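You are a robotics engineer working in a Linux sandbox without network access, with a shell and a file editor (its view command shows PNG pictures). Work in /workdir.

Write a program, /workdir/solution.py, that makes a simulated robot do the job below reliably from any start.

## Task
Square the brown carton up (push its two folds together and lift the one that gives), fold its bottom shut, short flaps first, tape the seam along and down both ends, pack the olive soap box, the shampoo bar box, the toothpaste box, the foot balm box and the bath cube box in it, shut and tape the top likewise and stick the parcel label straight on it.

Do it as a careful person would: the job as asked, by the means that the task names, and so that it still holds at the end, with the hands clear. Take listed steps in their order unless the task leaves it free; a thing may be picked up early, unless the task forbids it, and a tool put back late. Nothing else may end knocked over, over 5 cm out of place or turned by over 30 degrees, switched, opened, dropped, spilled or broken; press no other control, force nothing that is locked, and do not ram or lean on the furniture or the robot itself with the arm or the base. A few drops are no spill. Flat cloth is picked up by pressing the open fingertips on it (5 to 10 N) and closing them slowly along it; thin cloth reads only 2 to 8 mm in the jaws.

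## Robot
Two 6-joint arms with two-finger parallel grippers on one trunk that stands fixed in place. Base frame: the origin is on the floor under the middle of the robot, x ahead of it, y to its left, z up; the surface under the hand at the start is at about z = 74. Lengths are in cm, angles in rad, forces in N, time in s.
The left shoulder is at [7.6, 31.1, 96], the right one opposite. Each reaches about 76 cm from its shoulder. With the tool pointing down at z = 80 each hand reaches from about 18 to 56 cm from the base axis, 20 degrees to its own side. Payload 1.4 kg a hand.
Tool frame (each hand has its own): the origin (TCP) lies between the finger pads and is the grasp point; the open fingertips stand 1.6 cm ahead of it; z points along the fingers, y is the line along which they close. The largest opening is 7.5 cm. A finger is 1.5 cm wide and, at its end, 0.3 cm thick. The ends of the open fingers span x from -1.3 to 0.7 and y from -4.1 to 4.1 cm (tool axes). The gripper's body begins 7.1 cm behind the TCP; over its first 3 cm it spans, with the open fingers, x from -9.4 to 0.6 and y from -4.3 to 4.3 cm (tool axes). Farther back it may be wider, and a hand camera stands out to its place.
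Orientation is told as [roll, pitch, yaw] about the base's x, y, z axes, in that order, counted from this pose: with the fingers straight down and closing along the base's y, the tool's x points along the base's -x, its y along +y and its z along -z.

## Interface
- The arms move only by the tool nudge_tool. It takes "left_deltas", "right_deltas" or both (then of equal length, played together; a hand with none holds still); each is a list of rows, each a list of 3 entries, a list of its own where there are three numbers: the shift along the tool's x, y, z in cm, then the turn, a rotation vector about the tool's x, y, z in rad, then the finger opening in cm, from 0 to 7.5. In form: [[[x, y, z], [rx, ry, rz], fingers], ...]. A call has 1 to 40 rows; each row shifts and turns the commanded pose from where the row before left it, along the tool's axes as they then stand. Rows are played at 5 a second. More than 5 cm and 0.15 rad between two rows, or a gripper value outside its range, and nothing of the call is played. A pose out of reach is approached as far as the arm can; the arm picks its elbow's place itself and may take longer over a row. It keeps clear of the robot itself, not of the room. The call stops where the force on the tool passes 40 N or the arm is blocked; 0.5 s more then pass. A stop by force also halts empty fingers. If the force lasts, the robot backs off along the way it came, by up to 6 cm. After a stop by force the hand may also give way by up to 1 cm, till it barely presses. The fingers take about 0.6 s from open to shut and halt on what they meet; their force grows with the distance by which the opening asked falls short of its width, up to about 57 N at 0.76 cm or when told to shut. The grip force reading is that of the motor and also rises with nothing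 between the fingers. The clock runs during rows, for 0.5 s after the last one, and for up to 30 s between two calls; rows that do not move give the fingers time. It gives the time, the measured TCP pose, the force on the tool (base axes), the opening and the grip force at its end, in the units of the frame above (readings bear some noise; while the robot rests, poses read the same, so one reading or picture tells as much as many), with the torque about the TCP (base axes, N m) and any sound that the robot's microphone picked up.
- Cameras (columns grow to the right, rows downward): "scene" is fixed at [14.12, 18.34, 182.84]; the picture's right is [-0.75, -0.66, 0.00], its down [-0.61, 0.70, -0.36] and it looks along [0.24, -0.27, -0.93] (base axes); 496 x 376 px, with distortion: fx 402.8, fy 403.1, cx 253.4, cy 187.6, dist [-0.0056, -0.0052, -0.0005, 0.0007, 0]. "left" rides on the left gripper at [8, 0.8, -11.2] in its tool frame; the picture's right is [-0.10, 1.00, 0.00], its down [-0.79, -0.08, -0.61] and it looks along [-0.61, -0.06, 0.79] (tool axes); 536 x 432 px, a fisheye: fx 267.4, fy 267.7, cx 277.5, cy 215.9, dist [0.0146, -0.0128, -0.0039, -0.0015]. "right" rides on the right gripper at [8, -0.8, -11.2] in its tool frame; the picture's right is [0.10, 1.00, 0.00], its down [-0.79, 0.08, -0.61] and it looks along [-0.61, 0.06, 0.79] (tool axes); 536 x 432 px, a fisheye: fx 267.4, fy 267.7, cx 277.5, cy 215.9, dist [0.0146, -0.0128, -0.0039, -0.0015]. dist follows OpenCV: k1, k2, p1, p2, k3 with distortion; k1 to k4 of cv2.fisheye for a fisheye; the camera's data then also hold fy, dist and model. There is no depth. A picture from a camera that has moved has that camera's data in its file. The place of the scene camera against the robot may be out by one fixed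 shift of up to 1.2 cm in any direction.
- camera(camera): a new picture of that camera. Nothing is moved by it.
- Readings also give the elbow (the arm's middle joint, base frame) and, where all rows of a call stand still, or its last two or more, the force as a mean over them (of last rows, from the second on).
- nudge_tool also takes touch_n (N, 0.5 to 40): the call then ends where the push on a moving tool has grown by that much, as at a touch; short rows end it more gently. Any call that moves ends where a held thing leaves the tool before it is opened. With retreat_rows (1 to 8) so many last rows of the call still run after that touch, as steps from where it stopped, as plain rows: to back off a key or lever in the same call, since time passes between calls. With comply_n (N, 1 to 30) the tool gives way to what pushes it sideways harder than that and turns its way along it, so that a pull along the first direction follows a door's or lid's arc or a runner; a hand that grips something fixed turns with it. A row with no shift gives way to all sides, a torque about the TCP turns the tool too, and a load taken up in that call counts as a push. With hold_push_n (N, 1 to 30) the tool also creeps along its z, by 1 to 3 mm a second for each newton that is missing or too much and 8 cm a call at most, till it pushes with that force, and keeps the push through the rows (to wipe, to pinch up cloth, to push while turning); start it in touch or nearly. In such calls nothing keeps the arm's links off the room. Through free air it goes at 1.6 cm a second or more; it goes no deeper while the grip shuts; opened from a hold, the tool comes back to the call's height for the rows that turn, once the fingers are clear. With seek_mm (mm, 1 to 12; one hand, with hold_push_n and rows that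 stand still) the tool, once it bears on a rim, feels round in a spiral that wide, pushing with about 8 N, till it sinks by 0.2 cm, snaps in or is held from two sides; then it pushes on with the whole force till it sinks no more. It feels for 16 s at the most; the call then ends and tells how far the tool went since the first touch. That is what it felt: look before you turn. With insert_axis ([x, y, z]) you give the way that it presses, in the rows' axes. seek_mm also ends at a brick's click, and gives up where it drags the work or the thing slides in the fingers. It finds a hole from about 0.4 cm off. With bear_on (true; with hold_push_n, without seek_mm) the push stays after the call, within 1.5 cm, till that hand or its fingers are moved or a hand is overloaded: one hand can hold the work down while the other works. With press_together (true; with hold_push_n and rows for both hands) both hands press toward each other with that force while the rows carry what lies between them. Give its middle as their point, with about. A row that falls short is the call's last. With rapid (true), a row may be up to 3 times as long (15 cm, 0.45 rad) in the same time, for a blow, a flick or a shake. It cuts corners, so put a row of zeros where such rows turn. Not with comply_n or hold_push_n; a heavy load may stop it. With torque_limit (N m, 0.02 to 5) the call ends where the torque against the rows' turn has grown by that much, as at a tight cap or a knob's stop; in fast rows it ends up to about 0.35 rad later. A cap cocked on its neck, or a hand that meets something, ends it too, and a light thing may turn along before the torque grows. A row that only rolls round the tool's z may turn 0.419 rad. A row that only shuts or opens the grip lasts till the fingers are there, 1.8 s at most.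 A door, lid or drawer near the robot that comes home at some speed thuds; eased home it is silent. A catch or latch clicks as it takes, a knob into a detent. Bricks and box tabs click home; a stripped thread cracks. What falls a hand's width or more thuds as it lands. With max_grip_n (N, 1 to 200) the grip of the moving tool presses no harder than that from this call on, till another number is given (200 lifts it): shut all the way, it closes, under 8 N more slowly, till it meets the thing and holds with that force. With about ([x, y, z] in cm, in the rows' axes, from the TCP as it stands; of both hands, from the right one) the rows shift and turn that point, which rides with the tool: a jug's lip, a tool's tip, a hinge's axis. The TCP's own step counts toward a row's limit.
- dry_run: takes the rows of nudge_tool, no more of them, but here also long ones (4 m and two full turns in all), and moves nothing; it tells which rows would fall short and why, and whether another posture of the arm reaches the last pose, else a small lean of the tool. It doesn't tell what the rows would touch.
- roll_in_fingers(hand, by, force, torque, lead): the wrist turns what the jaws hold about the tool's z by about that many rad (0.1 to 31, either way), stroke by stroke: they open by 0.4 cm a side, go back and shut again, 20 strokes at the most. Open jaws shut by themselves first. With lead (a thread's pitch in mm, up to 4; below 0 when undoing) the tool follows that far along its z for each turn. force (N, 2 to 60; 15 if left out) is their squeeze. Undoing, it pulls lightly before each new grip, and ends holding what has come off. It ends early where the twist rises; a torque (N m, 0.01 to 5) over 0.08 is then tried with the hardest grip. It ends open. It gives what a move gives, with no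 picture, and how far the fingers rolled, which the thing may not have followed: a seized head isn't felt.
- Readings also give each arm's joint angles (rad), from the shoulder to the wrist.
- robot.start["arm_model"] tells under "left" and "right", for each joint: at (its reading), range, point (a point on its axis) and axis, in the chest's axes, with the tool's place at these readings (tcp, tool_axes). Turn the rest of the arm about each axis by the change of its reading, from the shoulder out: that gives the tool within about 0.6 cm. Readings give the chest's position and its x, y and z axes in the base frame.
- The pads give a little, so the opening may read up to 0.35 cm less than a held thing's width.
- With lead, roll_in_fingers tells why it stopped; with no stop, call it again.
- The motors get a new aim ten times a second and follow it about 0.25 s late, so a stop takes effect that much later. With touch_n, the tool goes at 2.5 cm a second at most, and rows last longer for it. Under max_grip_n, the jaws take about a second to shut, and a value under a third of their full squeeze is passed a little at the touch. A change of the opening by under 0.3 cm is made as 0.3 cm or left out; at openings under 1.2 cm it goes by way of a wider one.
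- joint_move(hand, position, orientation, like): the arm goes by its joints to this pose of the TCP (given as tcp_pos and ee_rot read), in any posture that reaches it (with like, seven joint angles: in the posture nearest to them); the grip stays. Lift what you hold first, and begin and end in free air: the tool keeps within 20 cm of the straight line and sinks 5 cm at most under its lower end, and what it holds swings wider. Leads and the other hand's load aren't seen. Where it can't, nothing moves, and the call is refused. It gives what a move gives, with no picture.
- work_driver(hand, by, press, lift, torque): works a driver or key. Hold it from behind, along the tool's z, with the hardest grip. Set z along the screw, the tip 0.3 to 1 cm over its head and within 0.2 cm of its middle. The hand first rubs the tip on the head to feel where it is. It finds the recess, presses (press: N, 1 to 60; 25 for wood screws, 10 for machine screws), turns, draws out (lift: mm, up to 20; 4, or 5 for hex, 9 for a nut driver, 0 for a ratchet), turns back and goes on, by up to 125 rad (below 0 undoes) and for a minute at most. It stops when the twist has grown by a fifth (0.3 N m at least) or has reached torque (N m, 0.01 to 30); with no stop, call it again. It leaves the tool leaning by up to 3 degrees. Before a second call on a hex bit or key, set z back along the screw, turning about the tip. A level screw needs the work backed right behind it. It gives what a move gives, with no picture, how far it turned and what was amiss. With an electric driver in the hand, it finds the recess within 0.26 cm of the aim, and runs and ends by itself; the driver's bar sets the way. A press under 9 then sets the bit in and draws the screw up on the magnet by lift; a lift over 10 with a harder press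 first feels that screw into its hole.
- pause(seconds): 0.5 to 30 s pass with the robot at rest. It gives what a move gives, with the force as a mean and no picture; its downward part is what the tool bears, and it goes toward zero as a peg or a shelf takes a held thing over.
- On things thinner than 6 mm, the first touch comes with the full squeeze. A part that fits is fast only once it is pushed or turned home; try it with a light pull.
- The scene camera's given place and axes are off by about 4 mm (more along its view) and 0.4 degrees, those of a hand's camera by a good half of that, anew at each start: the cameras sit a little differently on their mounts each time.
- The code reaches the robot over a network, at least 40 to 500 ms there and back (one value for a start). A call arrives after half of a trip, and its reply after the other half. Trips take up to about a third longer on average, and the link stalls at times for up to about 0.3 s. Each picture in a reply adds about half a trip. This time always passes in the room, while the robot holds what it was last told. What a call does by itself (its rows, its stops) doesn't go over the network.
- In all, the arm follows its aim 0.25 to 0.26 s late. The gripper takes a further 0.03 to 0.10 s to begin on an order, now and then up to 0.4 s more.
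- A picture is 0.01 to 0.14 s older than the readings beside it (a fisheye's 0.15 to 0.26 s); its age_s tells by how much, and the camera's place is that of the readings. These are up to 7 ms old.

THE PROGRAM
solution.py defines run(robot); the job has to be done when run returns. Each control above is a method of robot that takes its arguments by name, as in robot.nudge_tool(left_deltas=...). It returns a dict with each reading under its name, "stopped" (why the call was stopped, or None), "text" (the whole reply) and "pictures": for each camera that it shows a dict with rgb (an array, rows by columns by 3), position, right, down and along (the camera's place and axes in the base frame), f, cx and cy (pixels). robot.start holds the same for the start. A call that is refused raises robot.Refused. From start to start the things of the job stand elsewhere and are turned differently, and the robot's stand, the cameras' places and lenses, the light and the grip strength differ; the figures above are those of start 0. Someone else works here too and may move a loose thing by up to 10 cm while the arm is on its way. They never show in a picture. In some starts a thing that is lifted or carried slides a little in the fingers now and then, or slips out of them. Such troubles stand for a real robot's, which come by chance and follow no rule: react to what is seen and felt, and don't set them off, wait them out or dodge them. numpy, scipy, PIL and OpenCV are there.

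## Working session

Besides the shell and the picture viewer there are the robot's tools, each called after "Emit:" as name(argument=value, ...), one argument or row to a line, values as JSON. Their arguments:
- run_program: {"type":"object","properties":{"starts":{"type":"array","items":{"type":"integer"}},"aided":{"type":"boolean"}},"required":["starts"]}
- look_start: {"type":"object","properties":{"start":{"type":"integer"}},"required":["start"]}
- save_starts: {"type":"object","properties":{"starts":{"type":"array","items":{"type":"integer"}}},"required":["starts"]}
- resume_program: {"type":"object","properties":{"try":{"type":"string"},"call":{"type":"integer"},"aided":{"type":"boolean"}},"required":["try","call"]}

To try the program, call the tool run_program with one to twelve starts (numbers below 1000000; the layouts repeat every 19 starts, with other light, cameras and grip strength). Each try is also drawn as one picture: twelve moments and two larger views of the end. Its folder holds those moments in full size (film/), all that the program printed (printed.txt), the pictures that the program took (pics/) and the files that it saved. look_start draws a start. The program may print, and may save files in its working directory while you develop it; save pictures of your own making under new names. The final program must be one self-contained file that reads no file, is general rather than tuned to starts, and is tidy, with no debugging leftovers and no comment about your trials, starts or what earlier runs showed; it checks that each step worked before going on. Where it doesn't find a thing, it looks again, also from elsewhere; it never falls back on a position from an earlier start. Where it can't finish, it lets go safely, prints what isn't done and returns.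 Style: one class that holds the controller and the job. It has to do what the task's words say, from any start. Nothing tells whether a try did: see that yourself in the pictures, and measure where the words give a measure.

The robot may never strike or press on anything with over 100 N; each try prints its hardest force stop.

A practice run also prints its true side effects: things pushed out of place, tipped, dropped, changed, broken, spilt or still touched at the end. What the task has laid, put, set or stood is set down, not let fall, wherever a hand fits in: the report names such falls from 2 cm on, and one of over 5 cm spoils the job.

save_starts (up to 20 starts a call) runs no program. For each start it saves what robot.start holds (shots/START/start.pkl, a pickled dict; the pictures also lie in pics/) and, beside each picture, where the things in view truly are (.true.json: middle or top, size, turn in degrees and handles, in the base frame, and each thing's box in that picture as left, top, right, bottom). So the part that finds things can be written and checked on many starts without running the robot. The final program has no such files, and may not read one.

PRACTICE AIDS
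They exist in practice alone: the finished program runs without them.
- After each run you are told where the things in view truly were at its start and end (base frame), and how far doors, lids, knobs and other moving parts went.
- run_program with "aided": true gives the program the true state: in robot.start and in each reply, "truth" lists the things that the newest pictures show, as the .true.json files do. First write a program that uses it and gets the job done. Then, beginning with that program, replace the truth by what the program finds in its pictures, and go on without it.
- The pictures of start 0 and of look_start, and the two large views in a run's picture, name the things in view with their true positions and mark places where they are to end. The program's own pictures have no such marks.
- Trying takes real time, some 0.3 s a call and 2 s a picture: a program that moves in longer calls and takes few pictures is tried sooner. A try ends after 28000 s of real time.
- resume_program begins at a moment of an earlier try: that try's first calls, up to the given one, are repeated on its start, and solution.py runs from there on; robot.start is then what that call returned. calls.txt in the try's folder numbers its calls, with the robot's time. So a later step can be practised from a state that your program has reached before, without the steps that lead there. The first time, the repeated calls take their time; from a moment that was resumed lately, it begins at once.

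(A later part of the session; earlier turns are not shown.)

```bash
cd /workdir && ls && wc -l src/*.py
```

```text
build.py
pics
runs
shots
solution.py
src
start0
w
   262 src/a_head.py
   278 src/b_sight.py
   324 src/c_motion.py
   187 src/d_see.py
   165 src/dev.py
   225 src/e_job.py
   278 src/f_flaps.py
   113 src/g_boxes.py
    44 src/h_clear.py
  1876 total
```

```bash
cd /workdir && cat src/a_head.py src/c_motion.py
```

```text
"""Makes up a flat carton, tapes its bottom, packs five boxes, tapes its top and labels it."""
import itertools
import re
from collections import namedtuple

import cv2
import numpy as np
from scipy import ndimage
from scipy.optimize import least_squares, minimize
from scipy.spatial.transform import Rotation

# ---- the robot (cm, N, rad; angles whose names end in _deg or that go to `turned` are degrees) ----
UP = np.array([0.0, 0.0, 1.0])
AHEAD = np.array([1.0, 0.0, 0.0])
SIDE = {"left": 1.0, "right": -1.0}
OTHER = {"left": "right", "right": "left"}
TOOL_DOWN = np.diag([-1.0, 1.0, -1.0])
LIMITS = np.array([[-2.58, 3.01], [-1.53, 2.05], [0.04, 3.05], [-1.53, 1.53], [0.04, 3.10], [-2.05, 2.05]])
STIFFNESS = np.array([80.0, 80.0, 80.0, 10.0, 10.0, 10.0]) * 100  # N cm / rad
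MOST_LEAD = 11.0  # how far a command may lie beyond the tool before the arm counts as blocked
PARKED = np.array([-1.25, -0.1, 1.5, 1.35, 1.57, 0.0])
WORKING = np.array([0.5, 0.5, 1.7, 0.8, 1.57, 0.0])
SHOULDERS = {hand: np.array([6.0, 30.0 * side, 96.0]) for hand, side in SIDE.items()}
TIP = np.array([-0.25, 0.0, 1.6])  # between the fingertips, tool axes
CAMERA = np.array([8.0, 0.0, -11.2])
TABLE = 74.0

# A tool pose with the finger opening, and the force that the tool is to put on things at its point `at`.
Aim = namedtuple("Aim", "p R gap push at", defaults=(None,) * 5)
Block = namedtuple("Block", "centre R half")
Load = namedtuple("Load", "balls centre weight")
# The carton: the middle of its walls; axes along its length, its width and up to the flaps that are next to be shut;
# the angle between its walls; whether the other end is shut; how far the next flaps are bent in, side by side.
Tube = namedtuple("Tube", "centre R shear shut flaps")
PLATE = Block(np.array([5.0, 0.0, 88.0]), np.eye(3), np.array([10.5, 40.5, 1.0]))  # on which the arms stand

# ---- the things ----
LONG, WIDE, FLAP, CARD = 11.5, 8.0, 8.0, 0.35  # the carton's half length and half width inside, a flap, the card
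HINGE = (4.7, 5.1)  # the creases of the short and the long flaps, from the middle of the walls
CARTON = ("carton", "walls", "short flaps", "long flaps")
BOXES = {"olive soap box": (8.2, 5.4, 3.0), "shampoo bar box": (5.8, 5.6, 3.0), "toothpaste box": (12.5, 3.6, 3.0),
         "foot balm box": (5.2, 5.0, 3.6), "bath cube box": (8.5, 4.6, 3.2)}
# Where the boxes go, in this order: how far toward the carton's left end, on which side of its middle, the inner
# edge's distance from that, how far the box leans when it is let go, and on how high a box it lies.
PLACES = {"shampoo bar box": (-8.2, 1, 1.3, 24, 0), "foot balm box": (-8.5, -1, 0.5, 14, 0),
          "olive soap box": (-0.7, 1, 1.4, 22, 0), "bath cube box": (-0.7, -1, 0.5, 12, 0),
          "toothpaste box": (-3.5, 1, 1.6, 12, 3.0)}
GUN_GRIP = np.array([-5.6, -1.66, -0.3])  # in the gun's axes: x to its nose, y to its roll, z off its side plate
GUN_ROLLER = np.array([14.15, -4.8, 0.0])
GUN_HALF = np.array([15.35, 6.25, 2.9])
LABEL = (11.4, 7.6, 0.02)


class Trouble(Exception):
    """A step that could not be done."""


def unit(v):
    v = np.asarray(v, float)
    return v / np.linalg.norm(v, axis=-1, keepdims=True)


def turned(axis, degrees):
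    return cv2.Rodrigues(unit(axis) * np.radians(degrees))[0]


def rotvec(R):
    return Rotation.from_matrix(R).as_rotvec()


def heading(degrees):
    return np.array([np.cos(np.radians(degrees)), np.sin(np.radians(degrees)), 0.0])


def bearing(v):
    return float(np.degrees(np.arctan2(v[1], v[0])))


def wrapped(degrees, period=360.0):
    return (degrees + period / 2) % period - period / 2


def frame(z, x):
    """Axes with this z, and x as near the given one as can be."""
    z = unit(z)
    x = unit(np.asarray(x, float) - np.dot(x, z) * z)
    return np.column_stack([x, np.cross(z, x), z])


def leaning(toward, degrees, x):
    """Axes of a tool that points down, but by so many degrees toward a level direction."""
    return frame(unit(toward) * np.sin(np.radians(degrees)) - UP * np.cos(np.radians(degrees)), x)


def tilted(spin, forward, sideways, ahead=AHEAD):
    """Axes of a tool with its x spun from a level direction, that points so far along it and to the left of it."""
    down = frame(-UP, turned(UP, spin) @ ahead)
    return turned(ahead, sideways) @ turned(np.cross(ahead, UP), forward) @ down


def blended(a, b, t):
    return a @ cv2.Rodrigues(rotvec(a.T @ b) * t)[0]


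def graded(values, best=0.0, per=np.inf):
    """Values to choose from, each with a cost that grows away from the best."""
    return [(abs(value - best) / per, value) for value in values]


def choices(*lists):
    return sorted(((sum(cost for cost, _ in pick), tuple(value for _, value in pick))
                   for pick in itertools.product(*lists)), key=lambda choice: choice[0])


FLAP_POSTURES = choices(graded(range(90, 271, 15), 180, 300), graded(range(0, 51, 10), 40, 50),
                        graded(range(-45, 46, 15), 0, 60))


def fingertip(point, R, gap=None, push=None, at=TIP):
    """The aim that puts the tool's point `at` on `point`."""
    return Aim(np.asarray(point, float) - R @ at, R, gap, push, at)


def dot(a, b):
    return np.sum(a * b, axis=-1)


def inverse_kinematics(hand, p, R):
    """Joint angles for tool poses, and how far they are from any limit (below zero: out of reach)."""
    s = SIDE[hand]
    x, z = R[..., 0], R[..., 2]
    w = p - 4.4 * x - 16.62 * z - np.array([6.0, 30.0 * s, 96.0])
    swing = np.arctan2(w[..., 1], w[..., 0])
    out = np.stack([np.cos(swing), np.sin(swing), 0 * swing], -1)
    pitch = (np.arctan2(dot(z, out), z[..., 2]) + np.pi / 2) % (2 * np.pi) - np.pi / 2
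    r = dot(w, out) - 2.0 - 7.4 * np.sin(pitch)
    h = w[..., 2] - 7.4 * np.cos(pitch)
    upper, fore, crank = 26.4, np.hypot(6.0, 24.5), np.arctan2(6.0, 24.5)
    span = np.hypot(r, h)
    bend = np.arccos(np.clip((span ** 2 - upper ** 2 - fore ** 2) / (2 * upper * fore), -1, 1))
    shoulder = np.arctan2(r, h) - np.arctan2(fore * np.sin(bend), upper + fore * np.cos(bend))
    across = np.cos(pitch)[..., None] * out - np.sin(pitch)[..., None] * UP
    q = np.stack([-s * swing, shoulder, bend + crank, pitch - shoulder - bend - crank,
                  np.arccos(np.clip(-s * dot(z, np.cross(UP, out)), -1, 1)),
                  -s * np.arctan2(dot(np.cross(across, x), z), dot(across, x))], -1)
    return q, np.minimum(leeway(q), (upper + fore - span) / 10)


def leeway(q):
    """How far joint angles are from the limits, the stretched elbow and the stretched wrist."""
    stretch = 0.64 * np.maximum(q[..., 2] - 0.24, 0) ** 2
    return np.minimum.reduce([np.minimum(q - LIMITS[:, 0], LIMITS[:, 1] - q).min(-1), stretch, np.sin(q[..., 4]) - 0.12])


def chain(hand, q):
    """Points and axes of the six joints, and the tool's pose, for joint angles."""
    s = SIDE[hand]
    q = np.asarray(q, float)[..., None]
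    swing = -s * q[..., 0, :]
    out = np.concatenate([np.cos(swing), np.sin(swing), 0 * swing], -1)
    side = np.cross(UP, out)

    def along(angle):
        return np.sin(angle) * out + np.cos(angle) * UP

    fore = q[..., 1, :] + q[..., 2, :]
    pitch = fore + q[..., 3, :]
    base = np.array([6.0, 30.0 * s, 96.0]) + 0 * out
    shoulder = base + 2 * out
    elbow = shoulder + 26.4 * along(q[..., 1, :])
    knuckle = elbow + 24.5 * along(fore) - 6 * along(fore + np.pi / 2)
    wrist = knuckle + 7.4 * along(pitch)
    across = along(pitch + np.pi / 2)
    z = -s * np.cos(q[..., 4, :]) * side + np.sin(q[..., 4, :]) * along(pitch)
    x = np.cos(q[..., 5, :]) * across - s * np.sin(q[..., 5, :]) * np.cross(z, across)
    points = np.stack([base, shoulder, elbow, knuckle, wrist, wrist], -2)
    axes = np.stack([-s * UP + 0 * out, side, side, side, -s * across, -s * z], -2)
    return points, axes, wrist + 4.4 * x + 16.62 * z, np.stack([x, np.cross(z, x), z], -1)


def joint_torques(hand, q, point, force):
    points, axes = chain(hand, q)[:2]
    return np.cross(axes, point - points) @ force


def hand_balls(gap):
    """The gripper with its camera as balls (x, y, z, radius) in tool axes."""
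    balls = [(-4.4, 0, z, 3.0) for z in (-11.5, -14.5, -17.5)]
    balls += [(x, y, -8.0, 1.6) for x in (-7.9, -5.6, -3.2, -0.9) for y in (-3.3, -1.1, 1.1, 3.3)]
    balls += [(9.0, 0, -11.7, 1.8), (6.5, 0, -12.5, 1.2), (4.0, 0, -13.0, 1.5), (1.2, 0, -13.5, 1.9)]
    for z, back, thick in ((1.3, -1.1, 0.4), (0.2, -1.9, 0.7), (-1.0, -3.0, 1.0), (-2.4, -4.3, 1.5),
                           (-4.0, -5.9, 2.3), (-5.6, -8.6, 3.0)):
        r = thick / 2
        for x in np.linspace(back + r, 0.6 - r, 2 if z > 0 else 3):
            balls += [(x, side * (gap / 2 + r), z, r) for side in (-1, 1)]
    return np.array(balls)


def arm_balls(hand, q, tool):
    """Centres and radii of balls that cover an arm and what is given in its tool axes."""
    points, axes, p, R = chain(hand, q)
    shoulder, elbow, knuckle, wrist = (points[..., k, :] for k in (1, 2, 3, 4))
    outward = SIDE[hand] * axes[..., 4, :]
    crank = np.cross(unit(knuckle - elbow), axes[..., 2, :])
    links = [(shoulder + (elbow - shoulder) * t, 4.5) for t in (0.4, 0.6, 0.8, 1.0)]
    links += [(elbow + (knuckle - elbow) * t + crank * 5 * (1 - t), 4.0) for t in (0.15, 0.35, 0.55, 0.7, 0.85, 1.0)]
    links += [(wrist, 3.7), (wrist + 4.0 * outward, 3.9), (wrist + 7.0 * outward, 3.9)]
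    centres = np.concatenate([np.stack([c for c, _ in links], -2),
                              p[..., None, :] + tool[:, :3] @ np.swapaxes(R, -1, -2)], -2)
    return centres, np.concatenate([[r for _, r in links], tool[:, 3]])


def block_distance(block, points):
    beyond = np.abs((points - block.centre) @ block.R) - block.half
    return np.linalg.norm(np.maximum(beyond, 0), axis=-1) + np.minimum(beyond.max(-1), 0)

def side_of(tube, k):
    """The middle of a wall's upper crease, and the way out of the wall. Sides 0 and 2 are the carton's ends."""
    slant = heading(tube.shear)
    sign = 1 if k < 2 else -1
    out = sign * (np.array([0.0, 1.0, 0.0]) if k % 2 else np.cross(slant, UP))
    middle = sign * (WIDE * slant if k % 2 else LONG * AHEAD) + out * CARD / 2
    return tube.centre + tube.R @ (middle + HINGE[k % 2] * UP), tube.R @ out


def flap_of(tube, k, bent=None, end=1):
    """A flap at the upper end (1) or the lower one (-1)."""
    crease, out = side_of(tube, k)
    axis = end * tube.R[:, 2]
    R = turned(np.cross(out, axis), tube.flaps[k] if bent is None else bent) @ frame(axis, out)
    crease = crease + (1 - end) * HINGE[k % 2] * axis
    return Block(crease + R[:, 2] * FLAP / 2, R, np.array([CARD / 2, (WIDE, LONG)[k % 2] - CARD, FLAP / 2]))


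def panels(tube):
    """The four walls, the four lower flaps and the four upper ones."""
    walls = [Block(crease - HINGE[k % 2] * tube.R[:, 2], frame(tube.R[:, 2], out),
                   np.array([CARD / 2, (WIDE, LONG)[k % 2], HINGE[k % 2]]))
             for k, (crease, out) in enumerate(side_of(tube, k) for k in range(4))]
    return walls + [flap_of(tube, k, 90 * tube.shut, -1) for k in range(4)] + [flap_of(tube, k) for k in range(4)]


def corners(blocks):
    signs = np.array(list(itertools.product((-1, 1), repeat=3)))
    return np.vstack([block.centre + (signs * block.half) @ block.R.T for block in blocks])


def on_table(tube, lift=0.0):
    return tube._replace(centre=tube.centre + (TABLE + lift - corners(panels(tube))[:, 2].min()) * UP)



def outline(blocks, step=2.0):
    """Points along all edges of these blocks."""
    points = []
    for block in blocks:
        for axis in range(3):
            line = np.linspace(-1, 1, int(2 * block.half[axis] / step) + 2)
            grid = np.meshgrid(*(line if k == axis else (-1, 1) for k in range(3)))
            points.append(block.centre + (np.stack(grid, -1).reshape(-1, 3) * block.half) @ block.R.T)
    return np.vstack(points)


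class CartonPacker:
    """The controller of the two arms, and the job."""

    def __init__(self, robot):
        self.robot = robot
        self.last = robot.start
        self.random = np.random.default_rng(1)
        self.held = {hand: None for hand in SIDE}
        self.offsets = {hand: np.zeros(6) for hand in SIDE}  # true less read joint angles
        self.scene_error = np.zeros(3)  # the shift and turn that put the scene camera's things where they are
        self.aim, self.sent = {}, {}
        for hand in SIDE:
            self.take_up(hand, float(self.last[hand + "_finger_gap"]))
        self.blocks = {"robot": [Block(np.array([0.0, 0.0, 80.0]), np.eye(3), np.array([15.0, 40.0, 10.0])),
                                 Block(np.array([-7.0, 0.0, 140.0]), np.eye(3), np.array([5.0, 5.0, 50.0]))]}
        self.start_job()

    # ---------------------------------------------------------------- moving the arms

    def read_joints(self, hand):
        R = Rotation.from_euler("xyz", self.last[hand + "_ee_rot"]).as_matrix() @ TOOL_DOWN
        return inverse_kinematics(hand, np.array(self.last[hand + "_tcp_pos"], float), R)[0]

    def pose(self, hand):
        """The tool's pose, as far as it is known."""
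        return chain(hand, self.read_joints(hand) + self.offsets[hand])[2:]

    def point(self, hand, at=TIP):
        p, R = self.pose(hand)
        return p + R @ at

    def opening(self, hand):
        return float(self.last[hand + "_finger_gap"])

    def take_up(self, hand, gap):
        """Go on from where the hand stands."""
        self.aim[hand] = Aim(*self.pose(hand), gap, np.zeros(3), TIP)
        self.sent[hand] = self.command(hand, self.aim[hand])

    def command(self, hand, aim):
        """The pose to ask for, so that the soft joints give the aim under its push and the held weight."""
        load, q, torque = self.held[hand], inverse_kinematics(hand, aim.p, aim.R)[0], np.zeros(6)
        if aim.push is not None and np.any(aim.push):
            torque += joint_torques(hand, q, aim.p + aim.R @ (TIP if aim.at is None else aim.at), aim.push)
        if load:
            torque += joint_torques(hand, q, aim.p + aim.R @ load.centre, load.weight * UP)
        if torque.any():
            torque *= min(1.0, MOST_LEAD / max(np.linalg.norm(chain(hand, q + torque / STIFFNESS)[2] - aim.p), 1.0))
        return chain(hand, q + torque / STIFFNESS - self.offsets[hand])[2:]

    def felt(self, hand, at=TIP):
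        """The force that the tool puts on things at its point `at`, from how far the joints have given."""
        p, R = self.pose(hand)
        q = inverse_kinematics(hand, p, R)[0]
        torque = (inverse_kinematics(hand, *self.sent[hand])[0] - self.read_joints(hand)) * STIFFNESS
        load = self.held[hand]
        if load:
            torque -= joint_torques(hand, q, p + R @ load.centre, load.weight * UP)
        trust = 1 / np.array([50.0, 50.0, 50.0, 8.0, 8.0, 8.0])
        levers = joint_torques(hand, q, p + R @ at, np.eye(3))
        return np.linalg.lstsq(levers * trust[:, None], torque * trust, rcond=None)[0]

    def completed(self, hand, path):
        """The path from the present aim on, with what each aim leaves open filled in."""
        full = [self.aim[hand]]
        for aim in [path] if isinstance(path, Aim) else path:
            before = full[-1]
            full.append(Aim(before.p if aim.p is None else np.asarray(aim.p, float),
                            before.R if aim.R is None else aim.R,
                            before.gap if aim.gap is None else aim.gap,
                            np.zeros(3) if aim.push is None else np.asarray(aim.push, float),
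                            before.at if aim.at is None else aim.at))
        return full

    @staticmethod
    def between(a, b, t):
        R = blended(a.R, b.R, t)
        point = (1 - t) * (a.p + a.R @ b.at) + t * (b.p + b.R @ b.at)
        return Aim(point - R @ b.at, R, b.gap, (1 - t) * a.push + t * b.push, b.at)

    def move(self, left=None, right=None, step=3.0, turn=0.11, rest=0, **options):
        """Takes one hand or both through their aims, leg by leg together."""
        paths = {hand: self.completed(hand, path) for hand, path in (("left", left), ("right", right))
                 if path is not None}
        legs = max(len(path) for path in paths.values()) - 1
        counts = np.ones(legs, int)
        for hand, path in paths.items():
            path += [path[-1]] * (legs + 1 - len(path))
            poses = [self.sent[hand]] + [self.command(hand, aim) for aim in path[1:]]
            for k, (a, b) in enumerate(zip(poses, poses[1:])):
                size = max(np.linalg.norm(b[0] - a[0]) / step, np.linalg.norm(rotvec(a[1].T @ b[1])) / turn)
                counts[k] = max(counts[k], int(np.ceil(size - 1e-6)))
        rows = {}
        for hand, path in paths.items():
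            aims = [self.between(a, b, (k + 1) / n) for a, b, n in zip(path, path[1:], counts) for k in range(n)]
            rows[hand] = [(aim, self.command(hand, aim)) for aim in aims + [aims[-1]] * rest]
            p, R = (np.array([pose[k] for _, pose in rows[hand]]) for k in (0, 1))
            if inverse_kinematics(hand, p, R)[1].min() < -0.005 or self.joints_at(hand, aims)[:, 2].min() < 0.25:
                raise Trouble(f"the {hand} arm does not reach far enough")
        for first in range(0, int(counts.sum()) + rest, 40):
            if self.play({hand: r[first:first + 40] for hand, r in rows.items()}, options):
                return False
        return True

    def play(self, rows, options):
        """One call of the robot. Tells whether it ended early."""
        deltas = {}
        for hand, steps in rows.items():
            p, R = self.sent[hand]
            deltas[hand + "_deltas"] = []
            for aim, (next_p, next_R) in steps:
                shift, twist = R.T @ (next_p - p), rotvec(R.T @ next_R)
                shift *= min(1.0, 4.95 / max(np.linalg.norm(shift), 1e-9))
                twist *= min(1.0, 0.149 / max(np.linalg.norm(twist), 1e-9))
                deltas[hand + "_deltas"].append([shift.tolist(), twist.tolist(), float(aim.gap)])
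                p, R = p + R @ shift, R @ Rotation.from_rotvec(twist).as_matrix()
            self.aim[hand], self.sent[hand] = steps[-1][0], (p, R)
        self.last = self.robot.nudge_tool(**deltas, **options)
        short = "out of reach" in self.last["text"]
        if short or self.last["stopped"]:
            for hand in rows:
                self.take_up(hand, self.aim[hand].gap)
        if short:
            raise Trouble("a move fell short: " + re.search(r".*out of reach.*", self.last["text"]).group())
        return bool(self.last["stopped"])

    def wait(self, seconds):
        self.last = self.robot.pause(seconds=seconds)

    def fingers(self, hand, gap, rest=3, **options):
        self.move(**{hand: self.aim[hand]._replace(gap=gap)}, rest=rest, **options)

    def shifted(self, hand, by, gap=None):
        """The present aim, shifted and without its push."""
        return Aim(self.aim[hand].p + by, self.aim[hand].R, gap)

    # ---------------------------------------------------------------- keeping clear of things

    def tool_balls(self, hand, gap=None):
        load = self.held[hand]
        if load:
            return np.vstack([hand_balls(self.opening(hand)), load.balls])
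        return hand_balls(self.aim[hand].gap if gap is None else gap)

    def joints(self, hand):
        return inverse_kinematics(hand, self.aim[hand].p, self.aim[hand].R)[0]

    @staticmethod
    def joints_at(hand, aims):
        return inverse_kinematics(hand, np.array([aim.p for aim in aims]), np.array([aim.R for aim in aims]))[0]

    def arms_apart(self, hand, q, other_q, gap=None, other_gap=None):
        mine, my_radii = arm_balls(hand, q, self.tool_balls(hand, gap))
        its, its_radii = arm_balls(OTHER[hand], other_q, self.tool_balls(OTHER[hand], other_gap))
        squares = (dot(mine, mine)[..., :, None] + dot(its, its)[..., None, :]
                   - 2 * mine @ np.swapaxes(its, -1, -2))
        return (np.sqrt(np.maximum(squares, 0)) - my_radii[:, None] - its_radii).min((-1, -2)) - 1.5

    def clearance(self, hand, q, gap=None, ignore=()):
        """The least distance of the arm at these joint angles from the table, the things and the robot."""
        centres, radii = arm_balls(hand, q, self.tool_balls(hand, gap))
        distance = np.full(centres.shape[:-1], 99.0) if "table" in ignore else centres[..., 2] - TABLE
        for name, blocks in self.blocks.items():
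            if name not in ignore:
                for block in blocks:
                    distance = np.minimum(distance, block_distance(block, centres))
        least = (distance - radii).min(-1)
        own = np.linalg.norm(centres[..., 13:, None, :] - centres[..., None, :8, :], axis=-1)
        least = np.minimum(least, (own - radii[13:, None] - radii[:8]).min((-1, -2)) + 1.0)
        if "arm" not in ignore:
            least = np.minimum(least, self.arms_apart(hand, q, self.joints(OTHER[hand]), gap))
        return least

    def rate(self, hand, aims, ignore=(), gap=None):
        """How well the arm reaches all these aims (rad), and how clear it keeps there (cm)."""
        p, R = np.array([aim.p for aim in aims]), np.array([aim.R for aim in aims])
        q = inverse_kinematics(hand, p, R)[0]
        reach = min(leeway(q - self.offsets[hand]).min(), 4 * (q[:, 2].min() - 0.25))
        if len(q) > 1 and np.abs(np.diff(q[:, 3:], axis=0)).max() > 2.0:
            reach = -1.0
        if reach < 0.02:
            return reach, -99.0
        if any(aim.push is not None for aim in aims):
            poses = [self.command(hand, aim) for aim in aims]
            reach = min(reach, inverse_kinematics(hand, *(np.array(x) for x in zip(*poses)))[1].min())
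        return reach, self.clearance(hand, q, aims[0].gap if gap is None else gap, ignore).min()

    def ranked(self, hand, plan, options, ignore=(), need=0.3, enough=2.5, count=1):
        """The options whose aims, as `plan` gives them, cost least, are well reached and keep clear."""
        found = []
        for cost, option in options:
            if len(found) == count and -cost <= found[-1][0]:
                break
            aims = plan(hand, *option)
            reach, clear = self.rate(hand, aims, ignore)
            if reach > 0.03 and clear >= need:
                found.append((-cost - 4 * max(0.25 - reach, 0) - 0.5 * max(enough - clear, 0), option, aims))
                found = sorted(found, key=lambda f: -f[0])[:count]
        return found

    def choose(self, hands, plan, options, what, **rules):
        """The best hand and option."""
        found = [(score, hand, option) for hand in hands
                 for score, option, _ in self.ranked(hand, plan, options, **rules)]
        if not found:
            raise Trouble(f"there is no way to {what}")
        print("   choose", what, [(round(f[0], 2), *f[1:]) for f in found])  #dbg
        return max(found, key=lambda f: f[0])[1:]

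    def choose_pair(self, plan, options, what, ignore=(), count=12, **rules):
        """An option for each hand, such that the arms keep apart while they go through them together."""
        options = options if isinstance(options, dict) else dict.fromkeys(SIDE, options)
        found = {hand: [(score, option, self.joints_at(hand, aims), aims[0].gap) for score, option, aims in
                        self.ranked(hand, plan, options[hand], (*ignore, "arm"), count=count, **rules)] for hand in SIDE}
        best, best_score = None, -np.inf
        for left, right in itertools.product(found["left"], found["right"]):
            if left[0] + right[0] > best_score:
                apart = self.arms_apart("left", left[2], right[2], left[3], right[3]).min()
                score = left[0] + right[0] - 0.5 * max(2.0 - apart, 0)
                if apart > 0 and score > best_score:
                    best, best_score = {"left": left[1], "right": right[1]}, score
        if not best:
            raise Trouble(f"there is no way to {what}")
        print("   pair", what, round(best_score, 2), best, [F(self.rate(h, plan(h, *best[h]), (*ignore, "arm")), 2) for h in SIDE])  #dbg
        return best

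    def route(self, hand, goal, gap, ignore):
        """Joint angles of a free way from where the arm is to the goal."""
        start = self.joints(hand)
        at_ends = self.clearance(hand, np.array([start, goal]), gap, ignore)

        def line(a, b):
            return np.linspace(a, b, int(np.abs(b - a).max() / 0.04) + 2)

        def free(a, b):
            q = line(a, b)
            off = np.abs(q[:, None] - np.array([start, goal])).max(-1)
            need = np.minimum(3.0, (at_ends - 0.3 + 4 * off).min(-1))
            return bool(np.all(self.clearance(hand, q, gap, ignore) >= need))

        if free(start, goal):
            return line(start, goal)
        low = np.maximum(LIMITS[:, 0] + self.offsets[hand] + 0.05, [-1.6, -0.9, 0.3, -9, 0.3, -9])
        high = np.minimum(LIMITS[:, 1] + self.offsets[hand] - 0.05, [1.3, 1.2, 2.4, 9, 2.8, 9])
        trees = [[(start, None)], [(goal, None)]]
        for k in range(1500):
            tree, facing = trees[k % 2], trees[1 - k % 2]
            target = self.random.uniform(low, high)
            if k % 4 < 2:
                near = tree[self.random.integers(len(tree))][0]
                target = np.clip(near + self.random.normal([0, -0.25, -0.1, 0.1, 0, 0], 0.25), low, high)
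            parent = min(tree, key=lambda node: np.linalg.norm(node[0] - target))
            q = parent[0] + (target - parent[0]) * min(1.0, 0.7 / np.linalg.norm(target - parent[0]))
            if not free(parent[0], q):
                continue
            tree.append((q, parent))
            across = min(facing, key=lambda node: np.linalg.norm(node[0] - q))
            if free(q, across[0]):
                halves = []
                for node in (tree[-1], across)[::1 if k % 2 == 0 else -1]:
                    halves.append([])
                    while node:
                        halves[-1].append(node[0])
                        node = node[1]
                way = np.vstack([line(a, b)[:-1] for a, b in itertools.pairwise(halves[0][::-1] + halves[1])] + [goal])
                for _ in range(30):
                    a, b = sorted(self.random.integers(len(way), size=2))
                    if b > a + 2 and free(way[a], way[b]):
                        way = np.vstack([way[:a], line(way[a], way[b]), way[b + 1:]])
                return way
        raise Trouble(f"the {hand} arm finds no free way")

    def paced(self, hand, way, count=None):
        """So many joint angles along a way that the tool goes evenly, a row each."""
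        p, R = chain(hand, way)[2:]
        turns = np.linalg.norm(rotvec(np.swapaxes(R[:-1], 1, 2) @ R[1:]), axis=1)
        sizes = np.maximum.reduce([np.linalg.norm(np.diff(p, axis=0), axis=1) / 3.8, turns / 0.125,
                                   np.abs(np.diff(way, axis=0)).max(1) / 0.2])
        gone = np.concatenate([[0], np.cumsum(sizes + 1e-6)])
        marks = np.linspace(0, gone[-1], (count or int(gone[-1]) + 1) + 1)[1:]
        return np.column_stack([np.interp(marks, gone, angles) for angles in way.T])

    def travel(self, left=None, right=None, ignore=(), rest=0):
        """Takes one hand or both through free air to their aims."""
        aims = {hand: self.completed(hand, aim)[-1] for hand, aim in (("left", left), ("right", right))
                if aim is not None}
        goals = {}
        for hand, aim in aims.items():
            goals[hand] = inverse_kinematics(hand, aim.p, aim.R)[0]
            if leeway(goals[hand] - self.offsets[hand]) < 0 or goals[hand][2] < 0.25:
                raise Trouble(f"the {hand} arm does not reach far enough")
        gaps = {hand: max(aim.gap, self.aim[hand].gap) for hand, aim in aims.items()}
        both = len(aims) == 2
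        ways = {hand: self.route(hand, goals[hand], gaps[hand], tuple(ignore) + ("arm",) * both) for hand in aims}
        count = max(len(self.paced(hand, way)) for hand, way in ways.items())
        ways = {hand: self.paced(hand, way, count) for hand, way in ways.items()}
        if both:
            apart = self.arms_apart("left", ways["left"], ways["right"])
            if apart.min() < min(3.0, apart[0] - 0.3, apart[-1] - 0.3):
                order = sorted(aims, key=lambda h: -self.arms_apart(h, goals[h], self.joints(OTHER[h])))
                for hand in order:
                    self.travel(**{hand: aims[hand]}, ignore=ignore, rest=rest)
                return
        paths = {hand: [Aim(p, R, aims[hand].gap, None, np.zeros(3)) for p, R in zip(*chain(hand, way)[2:])]
                 for hand, way in ways.items()}
        if not self.move(**paths, step=4.9, turn=0.148, rest=rest):
            raise Trouble("an arm met something on its way")

    def park(self, *hands):
        self.travel(**{hand: Aim(*chain(hand, PARKED)[2:]) for hand in hands or SIDE})

    def look_from(self, hands, target, distances, azimuths, elevations, gap=None):
        """Brings a hand's camera to where it looks at a point, from so far, that side and so high."""
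        def plan(hand, far, azimuth, elevation, roll):
            toward = -heading(azimuth) * np.cos(np.radians(elevation)) - UP * np.sin(np.radians(elevation))
            R = frame(toward, heading(azimuth + 90)) @ turned(UP, roll) @ turned([0, 1, 0], 17)
            return [fingertip(target - far * toward, R, gap, None, np.array([8.0, 0.8 * SIDE[hand], -11.2]))]

        options = choices(*([(0.2 * k, value) for k, value in enumerate(values)]
                            for values in (distances, azimuths, elevations)), graded(range(0, 360, 45)))
        hand, option = self.choose(hands, plan, options, "look at a thing", need=1.5, enough=3.5)
        self.travel(**{hand: plan(hand, *option)[0]}, rest=2)
        return hand
```

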